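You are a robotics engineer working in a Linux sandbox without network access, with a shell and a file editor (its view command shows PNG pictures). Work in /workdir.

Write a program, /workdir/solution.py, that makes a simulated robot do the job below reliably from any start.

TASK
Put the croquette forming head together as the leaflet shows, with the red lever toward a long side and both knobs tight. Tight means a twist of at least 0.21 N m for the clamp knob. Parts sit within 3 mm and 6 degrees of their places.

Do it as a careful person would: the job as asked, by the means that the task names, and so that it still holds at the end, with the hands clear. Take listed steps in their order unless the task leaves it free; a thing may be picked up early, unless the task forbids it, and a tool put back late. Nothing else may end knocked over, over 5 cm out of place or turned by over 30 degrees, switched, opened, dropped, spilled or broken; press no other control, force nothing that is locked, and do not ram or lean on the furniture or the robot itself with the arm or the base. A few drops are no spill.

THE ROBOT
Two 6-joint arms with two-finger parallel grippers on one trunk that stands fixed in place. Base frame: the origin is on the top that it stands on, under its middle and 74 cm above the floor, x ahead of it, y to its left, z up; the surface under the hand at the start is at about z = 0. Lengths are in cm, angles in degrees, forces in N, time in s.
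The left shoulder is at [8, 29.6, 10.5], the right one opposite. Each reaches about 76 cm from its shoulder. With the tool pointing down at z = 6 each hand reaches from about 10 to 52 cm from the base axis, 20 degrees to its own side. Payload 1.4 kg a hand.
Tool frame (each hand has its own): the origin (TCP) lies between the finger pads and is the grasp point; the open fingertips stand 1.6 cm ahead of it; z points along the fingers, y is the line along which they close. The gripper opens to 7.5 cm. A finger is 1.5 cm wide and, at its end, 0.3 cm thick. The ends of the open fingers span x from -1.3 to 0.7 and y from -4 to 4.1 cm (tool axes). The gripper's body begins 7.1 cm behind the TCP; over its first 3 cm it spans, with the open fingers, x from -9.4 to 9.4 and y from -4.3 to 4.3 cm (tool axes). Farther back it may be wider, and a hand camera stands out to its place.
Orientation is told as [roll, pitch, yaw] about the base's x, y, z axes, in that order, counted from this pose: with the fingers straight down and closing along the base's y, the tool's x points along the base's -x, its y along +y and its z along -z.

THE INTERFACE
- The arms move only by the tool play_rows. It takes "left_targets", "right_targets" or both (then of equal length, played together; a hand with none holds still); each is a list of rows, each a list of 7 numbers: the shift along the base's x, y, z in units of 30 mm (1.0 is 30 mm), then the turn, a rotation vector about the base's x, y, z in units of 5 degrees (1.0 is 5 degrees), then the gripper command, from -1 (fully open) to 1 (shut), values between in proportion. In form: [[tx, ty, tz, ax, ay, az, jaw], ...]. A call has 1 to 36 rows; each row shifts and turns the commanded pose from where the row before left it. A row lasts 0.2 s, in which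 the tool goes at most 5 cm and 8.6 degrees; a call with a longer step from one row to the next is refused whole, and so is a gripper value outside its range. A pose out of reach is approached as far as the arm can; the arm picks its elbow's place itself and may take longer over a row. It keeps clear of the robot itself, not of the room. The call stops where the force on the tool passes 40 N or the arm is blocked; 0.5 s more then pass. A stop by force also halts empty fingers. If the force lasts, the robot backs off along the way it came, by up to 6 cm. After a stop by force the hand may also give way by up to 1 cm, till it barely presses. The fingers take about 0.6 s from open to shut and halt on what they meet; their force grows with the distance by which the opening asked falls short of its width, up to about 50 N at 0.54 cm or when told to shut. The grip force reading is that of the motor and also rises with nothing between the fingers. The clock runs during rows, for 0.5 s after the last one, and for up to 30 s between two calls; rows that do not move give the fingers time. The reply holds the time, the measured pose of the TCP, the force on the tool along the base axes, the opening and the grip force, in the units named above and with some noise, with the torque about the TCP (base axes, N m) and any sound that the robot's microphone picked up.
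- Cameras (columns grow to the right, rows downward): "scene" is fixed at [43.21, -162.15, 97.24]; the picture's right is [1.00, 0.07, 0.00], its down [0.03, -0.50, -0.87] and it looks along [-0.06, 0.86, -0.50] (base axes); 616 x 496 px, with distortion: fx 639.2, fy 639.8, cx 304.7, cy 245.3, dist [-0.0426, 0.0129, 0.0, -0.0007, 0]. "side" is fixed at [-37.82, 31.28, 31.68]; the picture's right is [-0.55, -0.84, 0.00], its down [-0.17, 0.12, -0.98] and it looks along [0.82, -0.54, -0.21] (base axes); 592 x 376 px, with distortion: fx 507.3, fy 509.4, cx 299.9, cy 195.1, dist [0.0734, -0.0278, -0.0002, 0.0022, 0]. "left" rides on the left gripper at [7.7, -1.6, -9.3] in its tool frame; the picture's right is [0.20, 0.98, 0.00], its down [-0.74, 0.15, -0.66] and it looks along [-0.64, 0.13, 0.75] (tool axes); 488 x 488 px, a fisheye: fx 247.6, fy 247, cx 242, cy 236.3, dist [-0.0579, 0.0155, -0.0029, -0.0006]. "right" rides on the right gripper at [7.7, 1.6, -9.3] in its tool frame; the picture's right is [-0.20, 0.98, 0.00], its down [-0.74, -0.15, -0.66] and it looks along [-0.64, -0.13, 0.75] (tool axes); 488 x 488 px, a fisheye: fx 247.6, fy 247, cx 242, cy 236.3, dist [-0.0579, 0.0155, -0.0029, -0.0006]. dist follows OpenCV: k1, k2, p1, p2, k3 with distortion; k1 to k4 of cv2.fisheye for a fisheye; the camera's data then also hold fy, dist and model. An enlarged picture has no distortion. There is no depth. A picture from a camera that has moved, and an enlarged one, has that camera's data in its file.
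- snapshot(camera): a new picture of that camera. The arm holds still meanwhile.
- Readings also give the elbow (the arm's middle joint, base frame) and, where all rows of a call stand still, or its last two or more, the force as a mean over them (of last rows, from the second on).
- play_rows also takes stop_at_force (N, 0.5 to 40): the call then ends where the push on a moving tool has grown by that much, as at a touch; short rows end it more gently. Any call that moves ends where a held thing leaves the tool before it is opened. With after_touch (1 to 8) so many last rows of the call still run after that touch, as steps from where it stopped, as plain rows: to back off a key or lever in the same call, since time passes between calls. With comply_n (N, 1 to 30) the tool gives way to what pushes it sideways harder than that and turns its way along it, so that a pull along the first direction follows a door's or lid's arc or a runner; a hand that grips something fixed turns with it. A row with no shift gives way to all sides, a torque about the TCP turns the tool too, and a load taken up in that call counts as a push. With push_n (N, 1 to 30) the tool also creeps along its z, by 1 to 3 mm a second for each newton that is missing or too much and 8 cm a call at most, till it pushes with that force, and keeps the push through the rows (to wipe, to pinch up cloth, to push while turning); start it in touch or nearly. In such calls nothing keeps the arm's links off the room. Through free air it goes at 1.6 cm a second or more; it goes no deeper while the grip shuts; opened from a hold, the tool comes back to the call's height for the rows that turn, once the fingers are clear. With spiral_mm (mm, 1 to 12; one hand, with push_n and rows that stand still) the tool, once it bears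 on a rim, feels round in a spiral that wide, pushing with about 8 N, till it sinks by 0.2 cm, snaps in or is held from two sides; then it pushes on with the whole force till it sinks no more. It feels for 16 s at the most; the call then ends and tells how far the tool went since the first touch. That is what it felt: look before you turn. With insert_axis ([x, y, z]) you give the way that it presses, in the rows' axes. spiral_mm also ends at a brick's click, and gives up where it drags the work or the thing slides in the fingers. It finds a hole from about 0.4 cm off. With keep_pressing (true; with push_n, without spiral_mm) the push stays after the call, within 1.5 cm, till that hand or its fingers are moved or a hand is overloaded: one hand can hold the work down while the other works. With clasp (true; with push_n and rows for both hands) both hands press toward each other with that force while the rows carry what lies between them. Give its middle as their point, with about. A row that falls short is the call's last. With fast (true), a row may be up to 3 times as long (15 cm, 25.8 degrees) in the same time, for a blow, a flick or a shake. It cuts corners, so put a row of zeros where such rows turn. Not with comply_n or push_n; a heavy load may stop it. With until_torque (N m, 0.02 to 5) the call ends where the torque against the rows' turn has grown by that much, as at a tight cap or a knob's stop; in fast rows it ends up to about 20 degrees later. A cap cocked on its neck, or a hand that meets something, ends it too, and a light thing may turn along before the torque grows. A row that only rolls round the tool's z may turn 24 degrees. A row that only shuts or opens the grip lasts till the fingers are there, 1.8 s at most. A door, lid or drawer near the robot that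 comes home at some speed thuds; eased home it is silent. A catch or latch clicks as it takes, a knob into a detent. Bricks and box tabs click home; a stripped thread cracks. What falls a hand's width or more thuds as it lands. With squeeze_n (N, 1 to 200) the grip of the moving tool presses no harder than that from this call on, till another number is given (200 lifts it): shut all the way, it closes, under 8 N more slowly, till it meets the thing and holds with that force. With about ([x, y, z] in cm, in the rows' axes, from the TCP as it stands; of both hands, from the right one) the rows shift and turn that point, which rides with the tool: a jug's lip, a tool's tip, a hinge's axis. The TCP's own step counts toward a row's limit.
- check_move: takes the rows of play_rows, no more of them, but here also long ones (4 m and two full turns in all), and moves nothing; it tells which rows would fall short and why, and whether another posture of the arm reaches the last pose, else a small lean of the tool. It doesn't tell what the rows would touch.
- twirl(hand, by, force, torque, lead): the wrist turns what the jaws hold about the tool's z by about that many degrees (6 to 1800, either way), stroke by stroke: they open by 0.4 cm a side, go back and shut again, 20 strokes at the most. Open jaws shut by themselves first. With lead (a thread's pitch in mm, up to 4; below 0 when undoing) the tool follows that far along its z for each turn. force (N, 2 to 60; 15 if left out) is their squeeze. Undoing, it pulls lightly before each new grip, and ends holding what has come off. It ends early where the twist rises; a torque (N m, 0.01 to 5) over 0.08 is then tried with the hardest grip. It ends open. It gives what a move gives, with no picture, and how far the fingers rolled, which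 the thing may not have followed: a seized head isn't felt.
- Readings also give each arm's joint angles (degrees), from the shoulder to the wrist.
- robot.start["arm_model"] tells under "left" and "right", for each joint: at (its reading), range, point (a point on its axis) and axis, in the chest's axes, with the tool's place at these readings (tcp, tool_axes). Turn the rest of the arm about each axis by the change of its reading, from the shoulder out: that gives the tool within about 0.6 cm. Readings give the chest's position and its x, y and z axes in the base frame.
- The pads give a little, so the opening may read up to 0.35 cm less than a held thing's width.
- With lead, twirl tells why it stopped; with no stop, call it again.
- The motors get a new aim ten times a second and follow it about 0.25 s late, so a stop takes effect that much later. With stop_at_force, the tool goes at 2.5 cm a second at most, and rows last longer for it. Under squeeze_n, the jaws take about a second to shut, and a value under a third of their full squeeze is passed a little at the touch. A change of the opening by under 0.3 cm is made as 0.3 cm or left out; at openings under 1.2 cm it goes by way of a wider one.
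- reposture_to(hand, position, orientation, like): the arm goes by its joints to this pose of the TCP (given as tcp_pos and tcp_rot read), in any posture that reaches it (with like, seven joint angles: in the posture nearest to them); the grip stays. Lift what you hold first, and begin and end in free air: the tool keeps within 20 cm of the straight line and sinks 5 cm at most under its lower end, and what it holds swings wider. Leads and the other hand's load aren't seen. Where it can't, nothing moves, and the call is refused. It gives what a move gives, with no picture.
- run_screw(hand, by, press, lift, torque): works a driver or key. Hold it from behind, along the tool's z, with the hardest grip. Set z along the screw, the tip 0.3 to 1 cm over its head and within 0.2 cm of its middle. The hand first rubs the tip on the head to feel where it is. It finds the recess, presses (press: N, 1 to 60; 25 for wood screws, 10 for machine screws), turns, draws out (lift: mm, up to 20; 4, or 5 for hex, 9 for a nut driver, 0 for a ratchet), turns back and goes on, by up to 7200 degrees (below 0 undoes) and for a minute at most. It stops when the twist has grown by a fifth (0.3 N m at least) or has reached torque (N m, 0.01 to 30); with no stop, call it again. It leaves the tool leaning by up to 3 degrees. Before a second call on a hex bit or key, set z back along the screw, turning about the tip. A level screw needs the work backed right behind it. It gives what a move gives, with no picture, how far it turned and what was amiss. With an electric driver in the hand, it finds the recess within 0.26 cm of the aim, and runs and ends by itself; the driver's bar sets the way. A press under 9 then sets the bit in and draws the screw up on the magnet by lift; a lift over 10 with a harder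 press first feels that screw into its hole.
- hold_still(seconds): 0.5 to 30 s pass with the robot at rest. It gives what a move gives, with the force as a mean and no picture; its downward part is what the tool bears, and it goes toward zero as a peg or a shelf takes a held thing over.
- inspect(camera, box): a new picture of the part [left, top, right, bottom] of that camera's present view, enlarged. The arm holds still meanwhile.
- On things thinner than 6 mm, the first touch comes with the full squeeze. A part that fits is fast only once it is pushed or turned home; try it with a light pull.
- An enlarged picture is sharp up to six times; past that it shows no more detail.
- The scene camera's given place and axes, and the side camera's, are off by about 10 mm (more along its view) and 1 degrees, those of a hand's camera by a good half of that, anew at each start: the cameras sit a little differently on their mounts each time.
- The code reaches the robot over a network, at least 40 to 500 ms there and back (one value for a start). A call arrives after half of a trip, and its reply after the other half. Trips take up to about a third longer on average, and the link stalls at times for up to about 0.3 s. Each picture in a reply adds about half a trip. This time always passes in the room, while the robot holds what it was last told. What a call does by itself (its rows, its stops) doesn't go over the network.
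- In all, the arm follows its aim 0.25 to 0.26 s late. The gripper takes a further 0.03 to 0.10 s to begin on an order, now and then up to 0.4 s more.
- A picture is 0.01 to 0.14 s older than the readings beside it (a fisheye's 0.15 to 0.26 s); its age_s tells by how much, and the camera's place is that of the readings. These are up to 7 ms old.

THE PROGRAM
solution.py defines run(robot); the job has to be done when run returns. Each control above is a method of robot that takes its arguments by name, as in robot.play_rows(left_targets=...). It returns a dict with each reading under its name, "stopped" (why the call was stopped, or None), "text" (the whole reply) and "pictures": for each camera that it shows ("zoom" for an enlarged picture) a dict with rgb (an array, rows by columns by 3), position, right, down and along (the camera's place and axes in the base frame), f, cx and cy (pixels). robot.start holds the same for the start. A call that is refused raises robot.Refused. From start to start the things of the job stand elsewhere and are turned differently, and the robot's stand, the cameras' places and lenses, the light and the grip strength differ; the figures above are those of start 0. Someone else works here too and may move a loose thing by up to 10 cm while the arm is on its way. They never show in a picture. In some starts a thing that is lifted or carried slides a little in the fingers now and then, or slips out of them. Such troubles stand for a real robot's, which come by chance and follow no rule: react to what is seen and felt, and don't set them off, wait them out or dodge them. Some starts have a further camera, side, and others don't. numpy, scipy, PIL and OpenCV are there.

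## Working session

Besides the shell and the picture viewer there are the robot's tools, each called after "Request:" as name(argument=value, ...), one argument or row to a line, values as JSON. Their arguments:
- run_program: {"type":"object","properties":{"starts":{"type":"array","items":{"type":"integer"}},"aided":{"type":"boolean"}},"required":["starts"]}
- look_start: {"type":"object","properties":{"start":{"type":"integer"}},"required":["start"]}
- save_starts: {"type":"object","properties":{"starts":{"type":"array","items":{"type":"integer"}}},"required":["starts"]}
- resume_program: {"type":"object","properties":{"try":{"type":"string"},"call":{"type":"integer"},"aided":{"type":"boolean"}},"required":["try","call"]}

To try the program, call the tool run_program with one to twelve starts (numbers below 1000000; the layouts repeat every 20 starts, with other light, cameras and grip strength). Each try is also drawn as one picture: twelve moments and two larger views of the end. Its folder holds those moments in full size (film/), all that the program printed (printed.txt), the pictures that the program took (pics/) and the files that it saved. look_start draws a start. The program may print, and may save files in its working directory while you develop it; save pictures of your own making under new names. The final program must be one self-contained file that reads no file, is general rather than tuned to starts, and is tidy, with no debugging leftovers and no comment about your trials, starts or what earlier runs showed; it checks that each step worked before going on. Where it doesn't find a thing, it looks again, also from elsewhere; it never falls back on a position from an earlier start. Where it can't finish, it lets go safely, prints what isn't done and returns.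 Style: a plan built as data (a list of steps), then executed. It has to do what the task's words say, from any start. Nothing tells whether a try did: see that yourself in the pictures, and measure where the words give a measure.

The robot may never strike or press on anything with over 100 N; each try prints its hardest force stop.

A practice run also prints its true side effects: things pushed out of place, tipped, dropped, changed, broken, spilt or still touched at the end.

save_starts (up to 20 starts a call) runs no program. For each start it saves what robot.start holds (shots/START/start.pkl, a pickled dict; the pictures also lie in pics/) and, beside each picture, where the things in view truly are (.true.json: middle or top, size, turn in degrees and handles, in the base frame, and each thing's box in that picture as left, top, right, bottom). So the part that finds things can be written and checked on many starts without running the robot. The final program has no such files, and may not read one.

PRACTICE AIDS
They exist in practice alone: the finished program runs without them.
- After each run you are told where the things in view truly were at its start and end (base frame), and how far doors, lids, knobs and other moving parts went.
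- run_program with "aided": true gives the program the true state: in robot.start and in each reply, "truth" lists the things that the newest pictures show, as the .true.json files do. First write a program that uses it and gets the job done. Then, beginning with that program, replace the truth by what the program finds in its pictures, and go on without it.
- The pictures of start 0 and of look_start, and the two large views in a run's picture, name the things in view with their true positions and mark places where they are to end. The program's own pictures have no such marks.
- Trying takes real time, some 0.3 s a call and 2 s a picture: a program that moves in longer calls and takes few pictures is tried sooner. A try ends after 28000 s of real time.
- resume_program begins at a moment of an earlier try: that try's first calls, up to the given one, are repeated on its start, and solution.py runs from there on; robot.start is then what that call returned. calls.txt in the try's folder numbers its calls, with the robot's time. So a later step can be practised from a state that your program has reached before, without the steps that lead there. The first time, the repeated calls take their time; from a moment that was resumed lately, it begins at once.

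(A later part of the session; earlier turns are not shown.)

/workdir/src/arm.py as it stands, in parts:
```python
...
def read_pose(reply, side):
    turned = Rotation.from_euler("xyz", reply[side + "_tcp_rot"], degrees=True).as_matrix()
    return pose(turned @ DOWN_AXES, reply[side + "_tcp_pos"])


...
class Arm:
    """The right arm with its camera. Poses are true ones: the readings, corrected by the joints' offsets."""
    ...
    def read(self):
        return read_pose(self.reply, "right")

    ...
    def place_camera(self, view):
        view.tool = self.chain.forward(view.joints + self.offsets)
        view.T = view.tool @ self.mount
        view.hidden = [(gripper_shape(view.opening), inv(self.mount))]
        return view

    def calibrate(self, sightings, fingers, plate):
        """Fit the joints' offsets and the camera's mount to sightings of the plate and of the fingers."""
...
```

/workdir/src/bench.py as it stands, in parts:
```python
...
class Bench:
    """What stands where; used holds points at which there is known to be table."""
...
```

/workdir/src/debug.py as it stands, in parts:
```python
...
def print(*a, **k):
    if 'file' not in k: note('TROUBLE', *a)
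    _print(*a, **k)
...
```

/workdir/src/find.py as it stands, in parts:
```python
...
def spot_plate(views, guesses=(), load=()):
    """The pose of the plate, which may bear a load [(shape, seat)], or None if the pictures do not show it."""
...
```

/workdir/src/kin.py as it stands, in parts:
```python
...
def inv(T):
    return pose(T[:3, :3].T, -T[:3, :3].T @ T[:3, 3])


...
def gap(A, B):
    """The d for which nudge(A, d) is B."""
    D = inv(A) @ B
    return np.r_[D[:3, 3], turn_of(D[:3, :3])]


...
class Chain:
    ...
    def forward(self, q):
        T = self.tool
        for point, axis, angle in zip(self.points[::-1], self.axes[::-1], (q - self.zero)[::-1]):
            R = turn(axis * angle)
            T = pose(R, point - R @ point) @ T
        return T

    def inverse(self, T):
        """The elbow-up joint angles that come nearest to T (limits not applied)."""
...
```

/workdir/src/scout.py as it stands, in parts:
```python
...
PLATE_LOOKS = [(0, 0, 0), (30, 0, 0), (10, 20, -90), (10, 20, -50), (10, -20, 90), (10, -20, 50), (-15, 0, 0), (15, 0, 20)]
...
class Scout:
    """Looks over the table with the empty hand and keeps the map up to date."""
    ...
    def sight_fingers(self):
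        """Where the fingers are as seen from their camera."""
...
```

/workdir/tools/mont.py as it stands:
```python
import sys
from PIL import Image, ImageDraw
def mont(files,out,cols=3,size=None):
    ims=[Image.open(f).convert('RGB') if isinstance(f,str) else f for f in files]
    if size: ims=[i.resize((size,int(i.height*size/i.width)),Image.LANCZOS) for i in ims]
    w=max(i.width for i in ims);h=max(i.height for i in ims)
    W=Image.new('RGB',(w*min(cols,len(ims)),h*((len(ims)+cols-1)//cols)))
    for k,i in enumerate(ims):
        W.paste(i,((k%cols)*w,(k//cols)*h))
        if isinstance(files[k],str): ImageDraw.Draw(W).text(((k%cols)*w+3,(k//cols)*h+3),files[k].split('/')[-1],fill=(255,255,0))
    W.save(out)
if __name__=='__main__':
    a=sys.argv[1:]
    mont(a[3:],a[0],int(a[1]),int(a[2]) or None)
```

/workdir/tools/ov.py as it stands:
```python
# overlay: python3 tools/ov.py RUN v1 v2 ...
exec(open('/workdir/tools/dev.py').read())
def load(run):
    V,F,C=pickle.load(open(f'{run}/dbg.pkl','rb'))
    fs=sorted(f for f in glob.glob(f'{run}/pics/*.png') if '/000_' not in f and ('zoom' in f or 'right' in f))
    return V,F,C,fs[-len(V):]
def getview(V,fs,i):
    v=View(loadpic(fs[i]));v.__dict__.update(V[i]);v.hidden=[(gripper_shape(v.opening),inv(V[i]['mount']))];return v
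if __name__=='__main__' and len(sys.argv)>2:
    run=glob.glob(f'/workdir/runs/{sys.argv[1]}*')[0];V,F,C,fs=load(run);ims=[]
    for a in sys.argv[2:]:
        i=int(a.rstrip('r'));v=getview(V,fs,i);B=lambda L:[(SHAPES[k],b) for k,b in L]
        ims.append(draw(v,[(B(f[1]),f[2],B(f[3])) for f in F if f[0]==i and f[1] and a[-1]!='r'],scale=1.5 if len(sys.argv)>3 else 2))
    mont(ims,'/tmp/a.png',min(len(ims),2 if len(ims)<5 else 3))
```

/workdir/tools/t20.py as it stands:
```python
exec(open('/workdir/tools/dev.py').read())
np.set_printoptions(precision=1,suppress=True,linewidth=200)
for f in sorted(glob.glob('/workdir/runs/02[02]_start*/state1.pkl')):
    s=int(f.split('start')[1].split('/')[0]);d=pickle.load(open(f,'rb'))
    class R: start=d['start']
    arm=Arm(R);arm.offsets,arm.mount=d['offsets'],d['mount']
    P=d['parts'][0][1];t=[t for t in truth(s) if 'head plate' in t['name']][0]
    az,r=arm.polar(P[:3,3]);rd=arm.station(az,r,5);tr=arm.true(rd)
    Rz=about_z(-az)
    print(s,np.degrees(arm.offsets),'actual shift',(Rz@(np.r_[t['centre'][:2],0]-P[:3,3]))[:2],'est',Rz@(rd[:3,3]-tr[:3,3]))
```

View /tmp/a43.png

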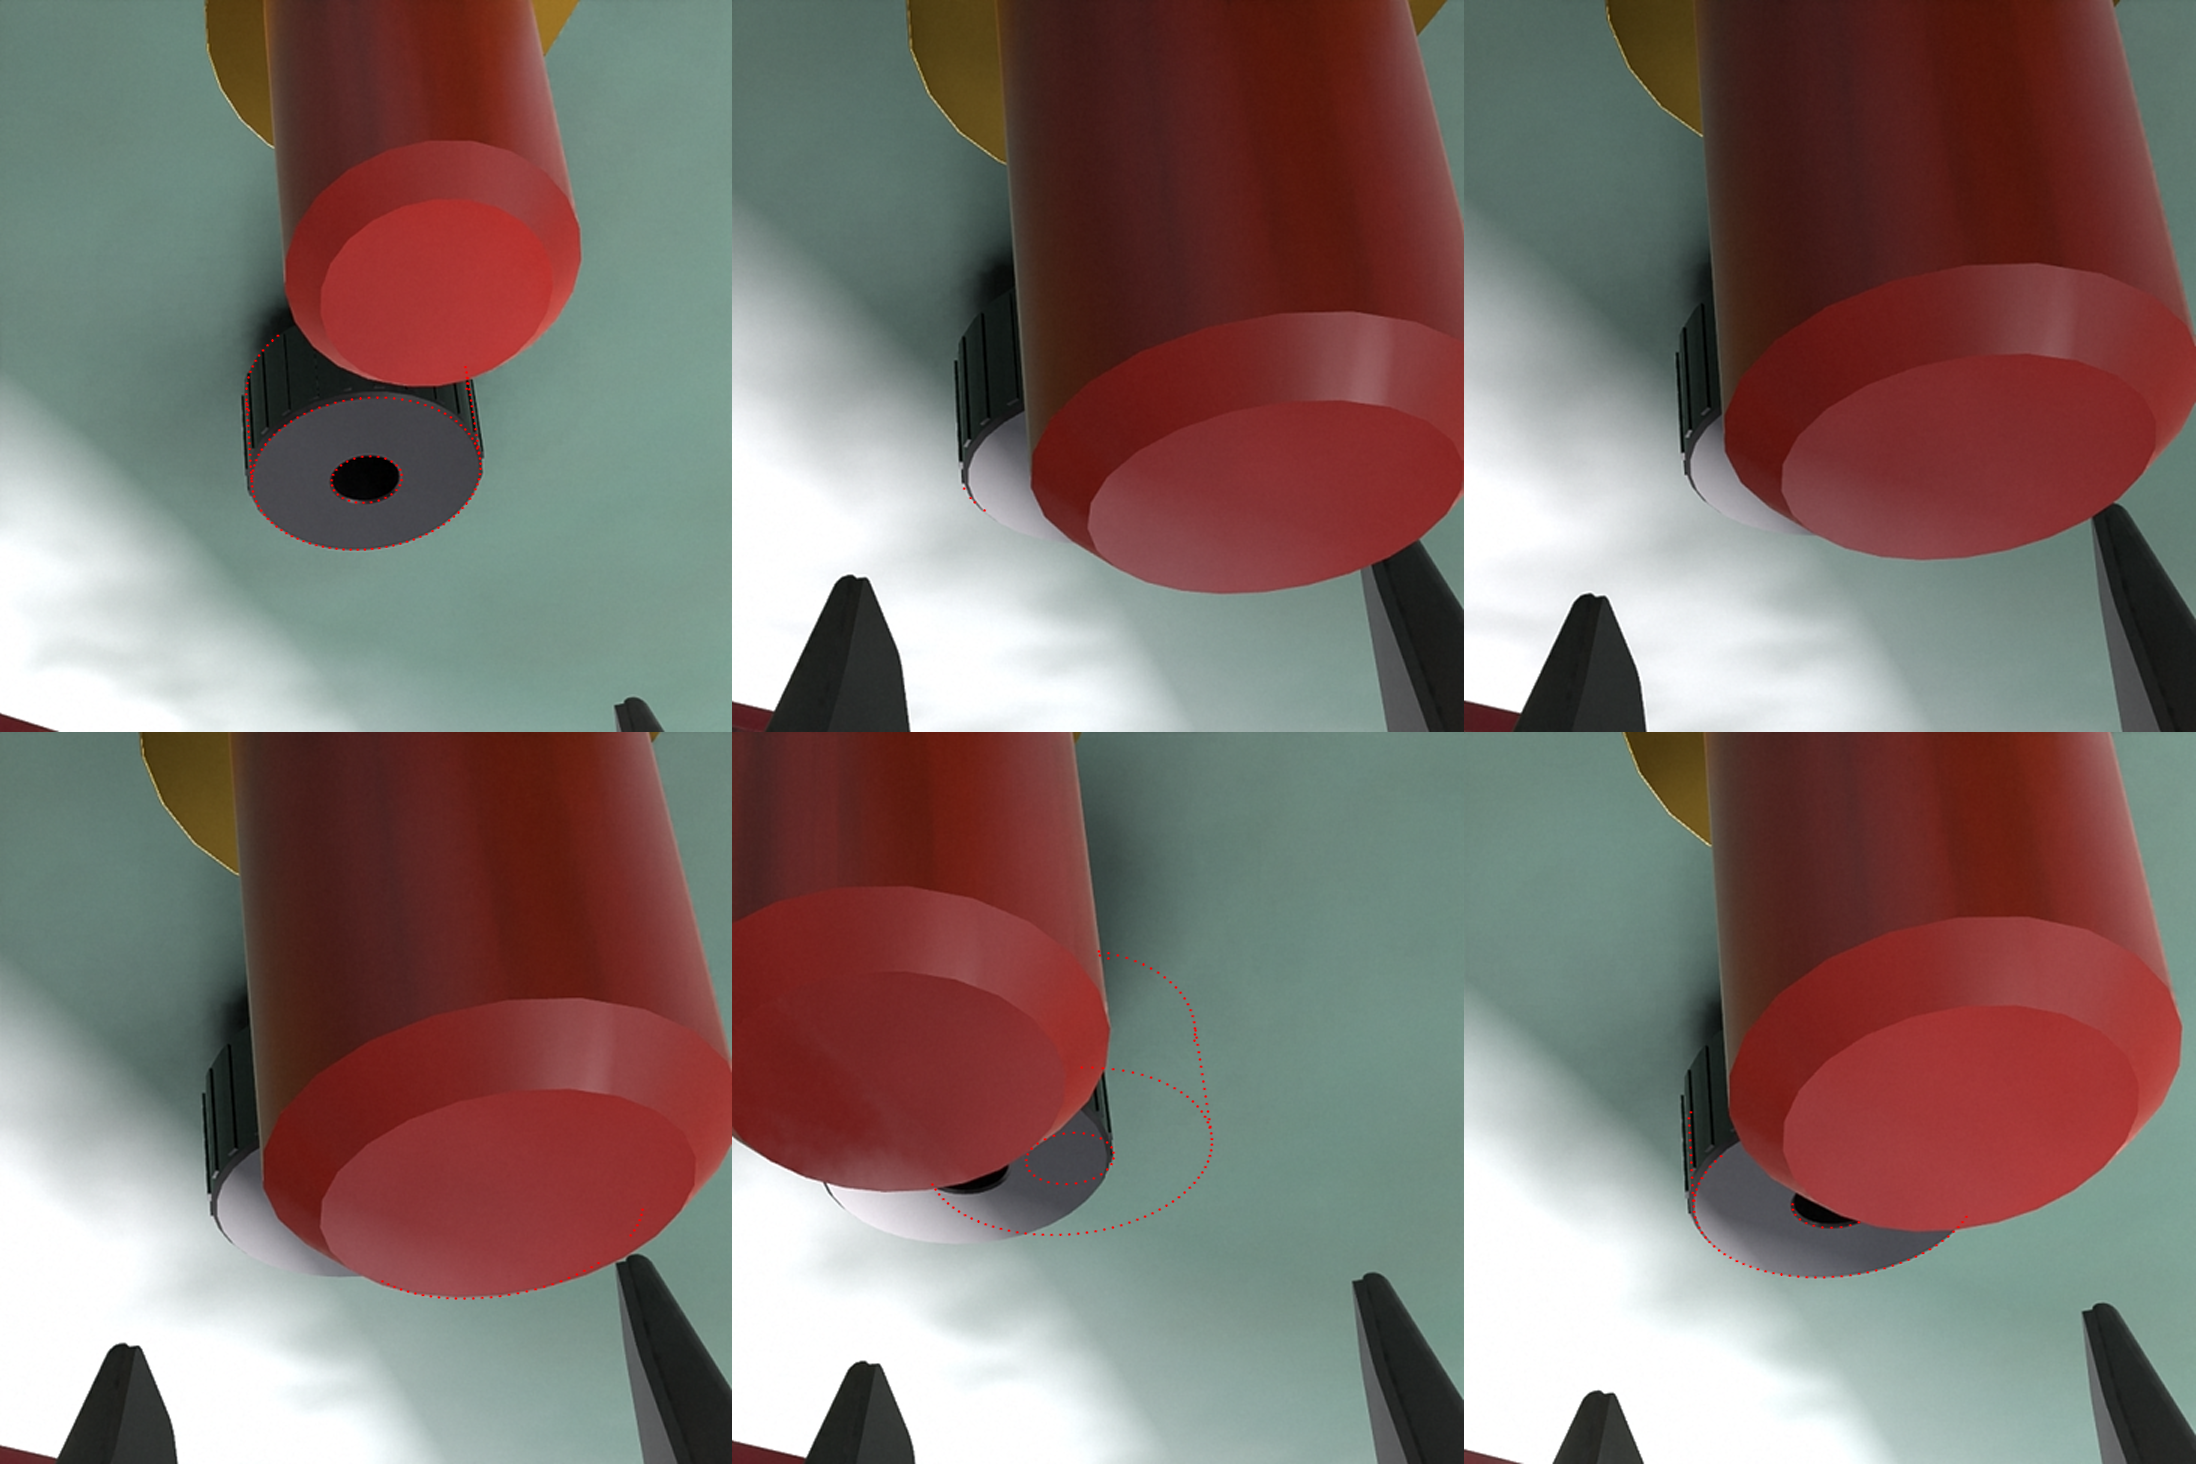

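View /tmp/a47.png

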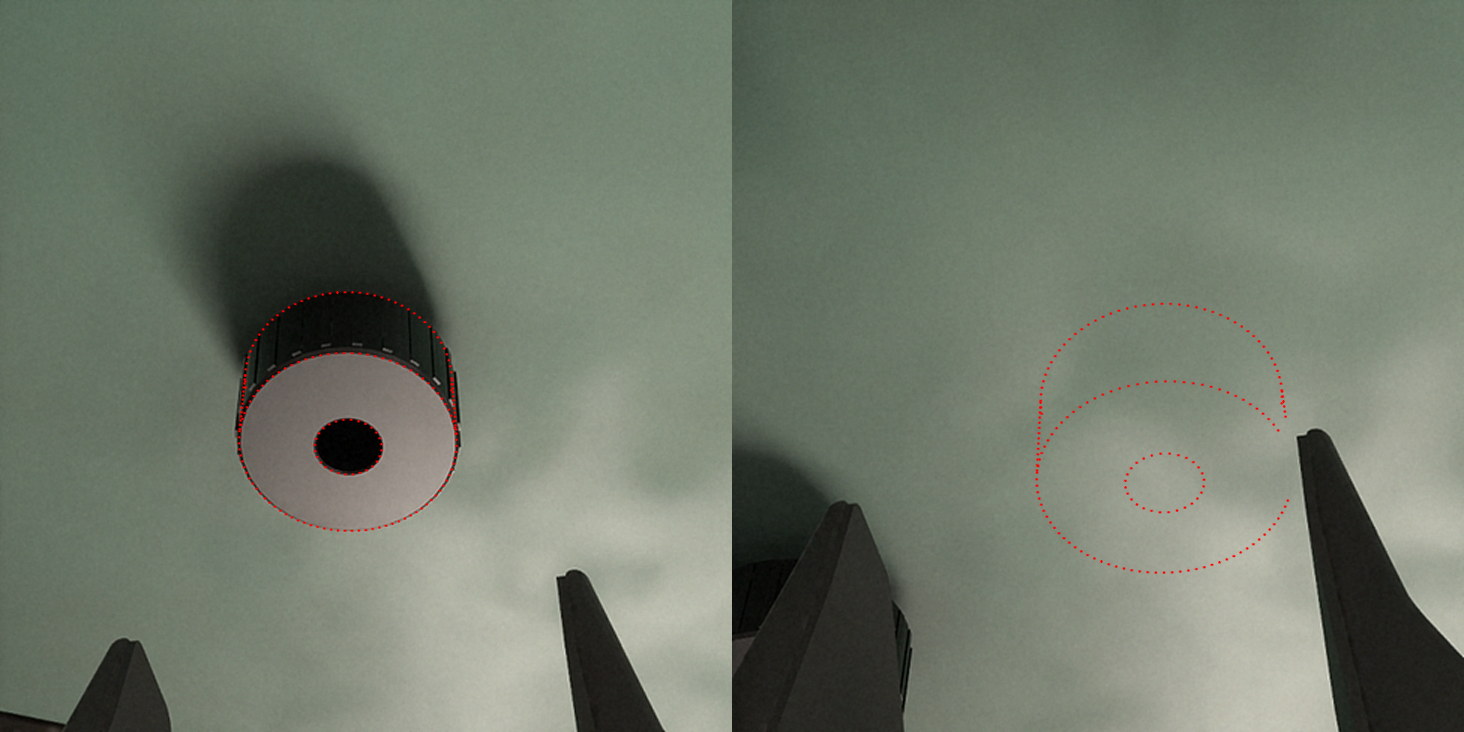

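```bash
cd /workdir; cat > /tmp/j.py <<'E'
exec(open('/workdir/tools/dev.py').read())
np.set_printoptions(precision=1,suppress=True,linewidth=200)
for run in ['022_start47','022_start43','022_start45']:
    V,F,C=pickle.load(open(f'/workdir/runs/{run}/dbg.pkl','rb'));d=pickle.load(open(f'/workdir/runs/{run}/state1.pkl','rb'))
    class R: start=d['start']
    arm=Arm(R);arm.offsets=d['offsets'];print(run,arm.chain.base,np.degrees(arm.offsets),np.degrees(arm.chain.limits).T)
    for n,k,r in C[30:400:45]:
        if 'right_joint angles' in r:
            q=np.degrees(arm.chain.inverse(read_pose(r,'right')));j=np.array(r['right_joint angles'])[[0,1,3,4,5,6]]
            print(q,j-q,'elbow',np.array(r['right_elbow']))
E
python3 /tmp/j.py; python3 tools/t20.py
```

```text
022_start47 [  6. -30.   0.] [-0.   0.5 -0.4  4.   0.3 -3.9] [[-148.  -88.   22.  -88.    2. -118.]
 [ 173.  118.  175.   88.  178.  118.]]
[ 33.   34.7  68.   74.2 111.8 -72.8] [-0.  -0.  -0.   0.   0.1  0. ] elbow [ 20.3 -20.7  32.2]
[ 28.8  -8.1 131.3  52.7  88.8   6.7] [ 0.  -0.   0.  -0.1  0.   0. ] elbow [  4.5 -30.8  36.6]
[56.9 51.9 42.3 75.  93.4 44. ] [-0.   0.   0.   0.   0.   0.1] elbow [ 18.4 -10.9  26.8]
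[ 35.7  32.8  59.7  83.9  88.8 -12.1] [-0.  -0.1  0.2 -0.1 -0.  -0.1] elbow [ 19.2 -20.5  32.7]
[17.1 51.3 53.4 39.8 82.8 -6.6] [-0.  -0.1  0.2 -0.1 -0.   0. ] elbow [ 27.6 -23.3  27. ]
[ -5.2  18.1 108.2  50.3  90.6  42.4] [-0.   0.1  0.  -0.  -0.  -0. ] elbow [ 16.2 -30.9  35.6]
022_start43 [  6. -30.   0.] [-0.   0.6 -0.9  2.7 -1.6  2.5] [[-148.  -88.   22.  -88.    2. -118.]
 [ 173.  118.  175.   88.  178.  118.]]
[ 41.4  28.   78.2  71.2 111.9 -71.5] [ 0.   0.  -0.1  0.1 -0.   0.1] elbow [ 16.8 -20.5  33.8]
[ 61.6  40.7  56.6  67.6  84.9 -30.4] [-0.   0.  -0.   0.1 -0.  -0. ] elbow [ 15.1 -13.1  30.5]
[13.8 37.3 72.4 66.9 91.5 51.6] [ 0.  -0.   0.1 -0.1  0.1  0. ] elbow [ 23.5 -25.7  31.5]
[ 30.2  26.9  89.5  40.6 122.4  54.1] [ 0.   0.1  0.   0.1  0.  -0. ] elbow [ 18.1 -23.   34. ]
[  8.2   3.6 120.   48.5  91.5   0.7] [ 0.  -0.1  0.1  0.  -0.1 -0.1] elbow [  9.6 -29.5  36.9]
[28.4 32.8 78.3 39.7 91.5 -2. ] [ 0.  0. -0.  0.  0.  0.] elbow [ 20.3 -22.2  32.7]
[61.6 53.9 41.  62.1 91.  -0.4] [-0.   0.1  0.   0.   0.1 -0. ] elbow [17.1 -9.5 26. ]
[ 8.1 21.7 87.4 68.4 91.7 80.8] [ 0.  -0.1  0.1 -0.1 -0.   0. ] elbow [ 17.6 -28.3  35. ]
022_start45 [  6. -30.   0.] [-0.   0.2 -0.6  0.9  1.2  0. ] [[-148.  -88.   22.  -88.    2. -118.]
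 [ 173.  118.  175.   88.  178.  118.]]
[ 54.5  13.3  98.1  67.8 111.8 -66.7] [ 0.  0.  0. -0. -0. -0.] elbow [ 10.7 -23.4  36.2]
[ 88.1  42.3  64.9  71.6  87.9 -58.7] [ 0.  0.  0.  0.  0. -0.] elbow [  6.7 -10.2  30. ]
[ 71.8  15.4 106.1  57.7  88.2 -48.8] [-0.1 -0.   0.   0.  -0.1 -0. ] elbow [  8.8 -21.4  36. ]
[ 55.1  53.3  40.7  71.4  73.  -46.3] [ 0.   0.1 -0.1  0.   0.  -0. ] elbow [ 19.3 -11.   26.3]
[ 43.3   2.3 120.5  32.5  95.8  15.2] [-0.   0.   0.1 -0.1  0.   0.1] elbow [  8.2 -27.9  36.9]
[16.2 25.7 78.6 69.6 88.2 -0.6] [ 0.   0.1 -0.   0.  -0.   0. ] elbow [ 18.9 -26.2  34.3]
[ 18.9  30.2  76.   73.2  88.7 -23.8] [-0.   0.1 -0.1  0.  -0.  -0. ] elbow [ 20.5 -25.   33.3]
20 [ 0.   0.  -0.4  0.9  2.1 -0.8] actual shift [0.3 0.6] est [ 0.2  0.7 -0.2]
21 [ 0.  -0.1 -0.6 -1.2 -0.2  1.7] actual shift [-0.8 -0.1] est [-0.8 -0.2 -0.2]
22 [-0.  -0.2  0.5  1.9 -0.8 -0.6] actual shift [ 0.8 -0.6] est [ 1.1 -0.2 -0.1]
23 [ 0.   0.6 -1.   2.8 -1.7  2.4] actual shift [ 0.3 -1.2] est [ 0.8 -0.7 -0.2]
24 [ 0.  -0.2  0.6  3.5 -2.5  0.7] actual shift [ 1.5 -0.7] est [ 1.7 -0.8 -0.3]
25 [-0.   0.  -0.4  0.7  1.2 -0.1] actual shift [0.1 0.2] est [ 0.1  0.3 -0.2]
26 [-0.   0.  -0.5 -0.1 -1.6 -2.7] actual shift [-0.3 -0.3] est [-0.3 -0.3 -0.1]
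27 [ 0.   0.1  0.4  3.6  0.3 -3.9] actual shift [ 1.5 -0.3] est [ 1.7  0.4 -0.1]
31 [ 0.   0.2 -0.4  1.7  0.1 -1.2] actual shift [ 0.5 -0.2] est [ 0.6  0.1 -0.1]
28 [-0.   0.3 -0.9  0.9  1.8 -0.6] actual shift [-0.1  0.5] est [ 0.4  0.6 -0.1]
29 [ 0.  -0.1 -0.6 -1.5  0.7  1.3] actual shift [-0.9  0.5] est [-0.9  0.1 -0.2]
30 [ 0.  -0.2  0.3  3.6  1.2  0.9] actual shift [ 1.2 -0.5] est [ 1.7  0.3 -0.3]
37 [ 0.  -0.1  0.2  3.   3.2  5.8] actual shift [1.3 0.3] est [ 1.3  0.5 -0.2]
43 [-0.   0.6 -0.9  2.7 -1.6  2.5] actual shift [ 0.4 -1.1] est [ 0.8 -0.7 -0.2]
44 [ 0.  -0.1  0.4  3.7 -2.4  0.9] actual shift [ 1.6 -0.9] est [ 1.7 -0.8 -0.3]
45 [-0.   0.2 -0.6  0.9  1.2  0. ] actual shift [0.1 0.2] est [ 0.1  0.3 -0.2]
47 [-0.   0.5 -0.4  4.   0.3 -3.9] actual shift [ 1.2 -0.2] est [ 1.6  0.4 -0.2]
```

```bash
cd /workdir; cat > tools/t21.py <<'E'
# replay the calibration from a run's pictures
exec(open('/workdir/tools/ov.py').read().split("if __name__")[0])
np.set_printoptions(precision=2,suppress=True,linewidth=200)
for name in sys.argv[1:]:
    run=f'/workdir/runs/{name}';s=int(run.split('start')[1]);V,F,C,fs=load(run)
    d=pickle.load(open(run+'/state1.pkl','rb'))
    class R: start=d['start']
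    arm=Arm(R);q=iter(range(99))
    def look(box=None,*a):
        v=getview(V,fs,next(q));return arm.place_camera(v)
    arm.look=look;arm.look_at=look;sc=Scout(arm,Bench(arm.chain.base));sc.go=lambda *a,**k:None
    fingers=sc.sight_fingers();n=2
    while V[n]['fisheye'] is not None:n+=1
    views=[look() for _ in range(n-2)];m=n
    while V[m]['fisheye'] is None:m+=1
    PL=PLATE_LOOKS[:];PLATE_LOOKS[:]=PL[:m-n]
    old=Arm.calibrate
    def cal(a,S,Fi,P):
        r=old(a,S,Fi,P);print(name,len(S),np.degrees(a.offsets))
        for qq,f in S: print('   ',np.degrees(qq).round(),'%.2f'%f.share,f.count,gap(a.chain.forward(qq+a.offsets)@a.mount,r@inv(f.X))*[1,1,1,57,57,57])
        return r
    Arm.calibrate=cal
    sc.calibrate(views,fingers,spot_plate(views));Arm.calibrate=old;PLATE_LOOKS[:]=PL
E
python3 tools/t21.py 022_start47 022_start43
```

```text
022_start47 11 [-0.    0.25  0.01  3.93  0.18 -3.92]
    [-20.  13.  92.  86.  90.  -0.] 0.69 700 [ 0.3  -0.49  0.06 -1.19  0.14  0.53]
    [48. 13. 92. 86. 90.  0.] 0.65 700 [ 0.11  0.12  0.11  0.19 -0.35 -0.18]
    [74. 13. 92. 86. 90.  0.] 0.67 700 [ 0.15  0.28 -0.06  0.73 -0.21 -0.03]
    [15. 30. 67. 82. 90. -0.] 0.67 700 [ 0.08 -0.27  0.14 -0.72  0.23  0.06]
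    [-15.  30.  67.  82.  90.  -0.] 0.72 700 [ 0.27 -0.14 -0.15 -0.46 -0.04  0.17]
    [14. 45. 41. 82. 90.  0.] 0.77 700 [-0.04 -0.23 -0.07 -0.02 -0.22 -0.06]
    [14. 10. 99. 41. 90.  0.] 0.72 700 [-0.02 -0.3  -0.05 -0.23 -0.11 -0.17]
    [-5. 34. 68. 74. 68. 73.] 0.75 700 [ 0.03 -0.08 -0.1   0.13  0.19 -0.02]
    [-3. 41. 55. 79. 68. 36.] 0.76 700 [-0.07 -0.02 -0.02 -0.31  0.07  0.2 ]
    [14. 45. 42. 76. 90. -0.] 0.78 700 [ 0.12 -0.21 -0.13  0.31 -0.08 -0.42]
    [ 16.  30.  67.  68.  90. -18.] 0.73 700 [ 0.01 -0.29 -0.01 -0.29 -0.35 -0.08]
022_start47 16 [-0.    0.51 -0.37  4.03  0.31 -3.85]
    [-20.  13.  92.  86.  90.  -0.] 0.69 700 [ 0.34 -0.57  0.15 -1.17  0.32  0.65]
    [15. 13. 92. 86. 90. -0.] 0.67 512 [ 2.64  5.99 -4.52 10.66 -6.56 -0.61]
    [48. 13. 92. 86. 90.  0.] 0.66 700 [-0.05  0.13 -0.14  0.26  0.04 -0.07]
    [74. 13. 92. 86. 90.  0.] 0.67 700 [ 0.08  0.17 -0.04  0.59 -0.16  0.03]
    [68. 30. 68. 82. 90.  0.] 0.72 700 [ 0.24  0.21  0.14  0.84 -0.16 -0.34]
    [42. 30. 67. 82. 90. -0.] 0.71 700 [ 0.22  0.07  0.12  0.26 -0.18 -0.4 ]
    [15. 30. 67. 82. 90. -0.] 0.67 700 [ 0.02 -0.33  0.11 -0.9   0.39  0.07]
    [-15.  30.  67.  82.  90.  -0.] 0.72 700 [ 0.31 -0.27 -0.21 -0.7  -0.04  0.3 ]
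    [14. 45. 41. 82. 90.  0.] 0.77 700 [-0.06 -0.24 -0.09 -0.15 -0.17  0.  ]
    [14. 10. 99. 41. 90.  0.] 0.73 700 [-0.03 -0.39 -0.09 -0.37 -0.07 -0.14]
    [-5. 34. 68. 74. 68. 73.] 0.74 700 [ 0.01 -0.1  -0.12  0.08  0.15 -0.02]
    [-3. 41. 55. 79. 68. 36.] 0.77 700 [-0.06 -0.04 -0.07 -0.4   0.05  0.23]
    [ 33.  35.  68.  74. 112. -73.] 0.76 700 [ 0.01 -0.13  0.1   0.37 -0.12  0.16]
    [ 31.  41.  55.  80. 112. -36.] 0.77 700 [ 0.22  0.02  0.11  0.19 -0.31 -0.28]
    [14. 45. 42. 76. 90. -0.] 0.78 700 [ 0.1  -0.22 -0.14  0.17 -0.04 -0.36]
    [ 16.  30.  67.  68.  90. -18.] 0.73 700 [ 0.01 -0.36 -0.03 -0.47 -0.32 -0.03]
022_start43 15 [-0.    0.39 -0.6   2.58 -1.69  2.43]
    [-20.  12.  93.  86.  90.   0.] 0.71 700 [-0.01  0.1  -0.08 -0.39  0.35  0.29]
    [15. 13. 93. 86. 90. -0.] 0.71 567 [-3.09  7.52 -1.42 15.83  5.24  3.39]
    [48. 12. 92. 86. 90. -0.] 0.68 700 [ 0.19  0.67 -0.66  1.06  0.08  0.33]
    [74. 12. 92. 86. 90. -0.] 0.65 700 [ 0.21 -0.05  0.1  -0.03 -0.43 -0.11]
    [42. 30. 68. 82. 90. -0.] 0.69 700 [ 0.14  0.16 -0.05  0.32  0.08 -0.05]
    [15. 30. 68. 82. 90.  0.] 0.73 700 [ 0.2   0.19 -0.06  0.22 -0.27 -0.35]
    [-15.  30.  67.  83.  90.  -0.] 0.74 700 [ 0.11 -0.17 -0.1  -0.65  0.2   0.36]
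    [21. 42. 46. 85. 90.  0.] 0.74 700 [ 0.03 -0.07  0.07 -0.03 -0.27 -0.16]
    [ 21.   3. 107.  40.  90.   0.] 0.70 700 [-0.05 -0.32 -0.08 -0.23  0.08 -0.41]
    [ 1. 27. 79. 71. 68. 71.] 0.77 700 [-0.06 -0.18 -0.1  -0.14  0.33 -0.02]
    [ 3. 33. 68. 75. 68. 35.] 0.75 700 [-0.07 -0.04 -0.   -0.29  0.21  0.06]
    [ 41.  28.  78.  71. 112. -71.] 0.75 700 [ 0.09 -0.09  0.13  0.37 -0.21 -0.05]
    [ 39.  33.  68.  75. 112. -35.] 0.75 700 [ 0.12  0.07  0.1   0.24  0.11 -0.22]
    [21. 45. 41. 83. 90. -0.] 0.74 700 [ 0.16 -0.26 -0.01 -0.37 -0.21 -0.38]
    [ 23.  22.  78.  65.  91. -18.] 0.72 700 [-0.01 -0.17 -0.04  0.05 -0.18 -0.24]
022_start43 16 [-0.    0.58 -0.93  2.75 -1.65  2.54]
    [-20.  12.  93.  86.  90.   0.] 0.70 700 [ 0.04 -0.07 -0.13 -0.53  0.29  0.37]
    [15. 13. 93. 86. 90. -0.] 0.65 700 [-0.33  5.43 -3.72 10.92 -0.63  1.77]
    [48. 12. 92. 86. 90. -0.] 0.66 700 [ 0.2   0.41 -0.51  0.7  -0.04  0.14]
    [74. 12. 92. 86. 90. -0.] 0.65 700 [ 0.19 -0.04  0.15 -0.03 -0.4  -0.04]
    [68. 31. 67. 83. 90.  0.] 0.64 700 [ 0.7   0.56  0.38  1.01 -1.09  0.26]
    [42. 30. 68. 82. 90. -0.] 0.69 700 [ 0.15  0.14  0.03  0.28 -0.03 -0.09]
    [15. 30. 68. 82. 90.  0.] 0.73 700 [ 0.2   0.14 -0.05  0.15 -0.24 -0.31]
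    [-15.  30.  67.  83.  90.  -0.] 0.74 700 [ 0.1  -0.23 -0.12 -0.7   0.24  0.4 ]
    [21. 42. 46. 85. 90.  0.] 0.74 700 [ 0.01 -0.06  0.08 -0.04 -0.23 -0.11]
    [ 21.   3. 107.  40.  90.   0.] 0.71 700 [-0.06 -0.38 -0.09 -0.25  0.07 -0.41]
    [ 1. 27. 79. 71. 68. 71.] 0.77 700 [-0.1  -0.18 -0.09 -0.09  0.37  0.02]
    [ 3. 33. 68. 75. 68. 35.] 0.74 700 [-0.11 -0.06 -0.   -0.3   0.28  0.11]
    [ 41.  28.  78.  71. 112. -71.] 0.75 700 [ 0.09 -0.13  0.14  0.34 -0.2  -0.03]
    [ 39.  33.  68.  75. 112. -35.] 0.75 700 [ 0.09  0.04  0.1   0.23  0.14 -0.18]
    [21. 45. 41. 83. 90. -0.] 0.74 700 [ 0.16 -0.24 -0.   -0.4  -0.23 -0.41]
    [ 23.  22.  78.  65.  91. -18.] 0.73 700 [-0.03 -0.19 -0.03  0.05 -0.18 -0.2 ]
```

```bash
cd /workdir/runs; sed -n 628,700p 022_start28/log.txt | cut -c1-200
```

```text
 561 2006   KNOB height 0.00 plate [ 50.9  -19.14] 137.5
 573 2088   TIGHTEN True idle 0.07 [0.17 0.32 0.24 0.31 0.29 0.25 0.29 0.34 0.41 0.48 0.55]
 576 2096    fit v186 plate share 0.63 n 700 [-0.06  0.02  0.08 -0.26 -0.2   0.3 ]
 576 2096    fit v186 knob share 0.77 n 197 [ 0.05 -0.02  0.05  0.54  0.46  0.26]
 576 2096   KNOB height 0.05 plate [ 50.92 -19.2 ] 137.8
 576 2096 STEP 12 second knob on its stud 
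 576 2104   pick knob cost 3.5 az/r [ 7.98 69.15] q [  9.  66.  40.  22. 101.  39.] lean 53
 579 2121    fit v188 knob share 0.76 n 225 [ 0.19 -0.18  0.34 -0.13 -0.47  0.03]
 580 2124    settle [ 0.01  0.08  0.08 -0.08 -0.1   0.05] [ 0.9 -0.7  0.3]
 581 2127    fit v189 knob share 0.73 n 229 [-0.08 -0.1   0.02  0.28 -0.04  0.01]
 584 2132    lower [ 0.18  0.1   0.08 -0.28 -0.76 -0.11] [7.2 0.9 1.7]
 587 2137   FORGET knob [ 74.59 -20.69   0.37]
 587 2137 TROUBLE second knob on its stud: the fingers missed the knob
 587 2137 STEP 12 second knob on its stud AGAIN
 591 2152 REPLATE [ 0.02  0.05  0.    0.    0.   -0.15]
 591 2152 SEARCH [ 73.01 -20.57   4.83]
 597 2182   part knob [ 74.83 -17.53] 0
 597 2182 SEARCHED []
 597 2190   pick knob cost 6.2 az/r [10.28 69.95] q [ 12.  72.  29.  28. 103.  40.] lean 53
 599 2211    fit v195 knob share 0.73 n 229 [ 0.09  0.17  0.39  0.01 -0.45  0.03]
 600 2219    settle [ 0.06  0.05  0.25 -0.26 -0.3   0.05] [-2.5 -1.2 -0.3]
 601 2223    fit v196 knob share 0.70 n 229 [-0.08 -0.12 -0.05 -0.04  0.02  0.02]
 602 2230    settle [ 0.03 -0.08  0.25 -0.12 -0.14 -0.14] [-2.8  0.1 -0.5]
 603 2232    fit v197 knob share 0.73 n 228 [ 0.03  0.02 -0.01 -0.03 -0.1   0.05]
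 604 2238    settle [-0.02  0.02  0.15  0.13 -0.14 -0.08] [-2.1 -0.7  0.4]
 605 2241    fit v198 knob share 0.70 n 231 [-0.02 -0.07  0.02 -0.03  0.18  0.02]
 607 2247    lower [ 0.13  0.06  0.05  0.13 -0.44 -0.13] [3.  0.8 1.7]
 611 2262    fit v199 knob share 0.20 n 212 [-0.02  0.02  0.07 -0.05 -0.21 -0.09]
 611 2262   SLID? [  0.64  -0.3    0.09  -6.74 -14.51  -0.  ]
 611 2262    fit v199 knob share 0.26 n 189 [-0.14 -0.02  0.29  0.59 -0.01 -3.82]
 611 2262 TROUBLE second knob on its stud: the knob is not in the hand as it should be
 611 2262 STEP 12 second knob on its stud AGAIN
 613 2269   SETDOWN knob [ 39.92 -27.64]
 615 2290    fit v200 knob share 0.19 n 208 [-0.    0.02 -0.02 -0.06  0.53 -0.02]
 615 2290   SLID? [ 0.04 -0.02  1.24 -1.69 -3.63 -0.  ]
 615 2290    fit v200 knob share 0.47 n 202 [-0.28  0.05  0.3   0.14  1.6  -2.9 ]
 616 2304    settle [ 0.46  0.02  0.63  0.35 -1.47  0.4 ] [-4.  -0.4  6.3]
 619 2314    touched [ 39.86 -27.66   2.89] [ 39.07 -27.77   2.34] [-0.8  0.9  3.5]
 625 2336 REPLATE [-0.08  0.02  0.    0.    0.   -0.06]
 625 2336 SEARCH [ 70.7  -17.53   5.26]
 631 2362 SEARCHED []
 631 2363   pick knob cost 0.3 az/r [ 4. 34.] q [  4.  21. 103.  49.  88.  -0.] lean 7
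 633 2373    fit v206 knob share 0.73 n 196 [ 0.25 -0.41  0.12 -1.01 -0.43  0.02]
 634 2379    settle [-0.16 -0.06 -0.68 -0.47  0.93 -0.09] [-0.8 -0.3  0.7]
 635 2382    fit v207 knob share 0.71 n 196 [ 0.05 -0.09 -0.08 -0.52 -0.18 -0.07]
 636 2388    settle [-0.22 -0.05 -0.27 -0.14  0.54  0.07] [0.2 0.  0.1]
 637 2391    fit v208 knob share 0.70 n 196 [ 0.02 -0.02  0.03 -0.19  0.26 -0.04]
 638 2397    settle [ 0.01  0.08 -0.02 -0.14  0.18  0.07] [0.9 0.  1.2]
 639 2400    fit v209 knob share 0.71 n 196 [-0.04 -0.02  0.01 -0.2   0.15  0.  ]
 641 2405    lower [ 0.06  0.06 -0.14  0.12  0.05 -0.03] [0.4 0.6 0.1]
 645 2419    fit v210 knob share 0.75 n 125 [-0.03 -0.01 -0.01 -0.53  1.61  0.75]
 645 2419   picked w 2.85 hold vs plan [-0.05  0.04  0.23  1.23  1.17 -0.65]
 647 2434    fit v211 knob share 0.83 n 124 [ 0.   -0.02  0.01 -0.17  0.03  0.43]
 647 2435    fit v211 plate share 0.62 n 700 [ 0.17 -0.05  0.15 -0.34 -0.06 -0.03]
 647 2435    fit v211 plate share 0.76 n 671 [ 0.01 -0.07 -0.04 -0.02  0.01  0.39]
 648 2446    settle [-0.05 -0.   -0.34 -0.18  0.5   0.03] [1.8 0.3 0.6]
 649 2448    fit v212 knob share 0.81 n 125 [-0.   -0.    0.01 -0.02  0.02  0.08]
 649 2448    fit v212 plate share 0.62 n 700 [-0.04  0.03  0.18 -0.31 -0.02 -0.14]
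 649 2448    fit v212 plate share 0.77 n 613 [ 0.01 -0.09 -0.04 -0.04  0.01  0.48]
 649 2448   MISS 0.106 [-0.04  0.07 -0.37  0.32  0.46  0.  ]
 650 2458    settle [-0.05 -0.02 -0.29 -0.15  0.1  -0.23] [0.8 0.6 0.4]
 651 2461    fit v213 knob share 0.82 n 125 [-0.    0.   -0.   -0.01  0.01  0.04]
 651 2461    fit v213 plate share 0.65 n 700 [-0.04  0.08  0.19 -0.03  0.04 -0.17]
 651 2461    fit v213 plate share 0.75 n 597 [ 0.01 -0.11 -0.05 -0.04 -0.02  0.58]
 651 2461   MISS 0.097 [-0.04  0.06 -0.29  0.   -0.1   0.  ]
 652 2470    settle [-0.   -0.03  0.07  0.07 -0.06 -0.1 ] [1.  0.2 1.2]
 653 2472    fit v214 knob share 0.82 n 125 [ 0.    0.    0.    0.02  0.   -0.05]
 653 2472    fit v214 plate share 0.62 n 700 [ 0.05 -0.06  0.14 -0.12 -0.02  0.17]
 653 2472    fit v214 plate share 0.77 n 648 [ 0.01 -0.1  -0.05 -0.04 -0.    0.5 ]
 653 2472   MISS 0.105 [-0.05 -0.07  0.11 -0.06 -0.    0.  ]
 654 2481    settle [ 0.05 -0.    0.11 -0.04 -0.05 -0.1 ] [0.7 0.5 1.1]
 655 2483    fit v215 knob share 0.82 n 124 [-0.    0.   -0.    0.    0.01 -0.01]
 655 2483    fit v215 plate share 0.63 n 700 [ 0.   -0.04  0.14 -0.5  -0.1   0.04]
```

```bash
cd /workdir; python3 tools/ov.py 022_start28 188 189 195 198 199 200; python3 tools/t15.py 8
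```

```text
8 22s 835 emin 40 j j j j j j:7/55/e147/r0 2.8 r s s b k (180/7) k[52/33/e42/r21 3.6] (120/25) n t^16
```

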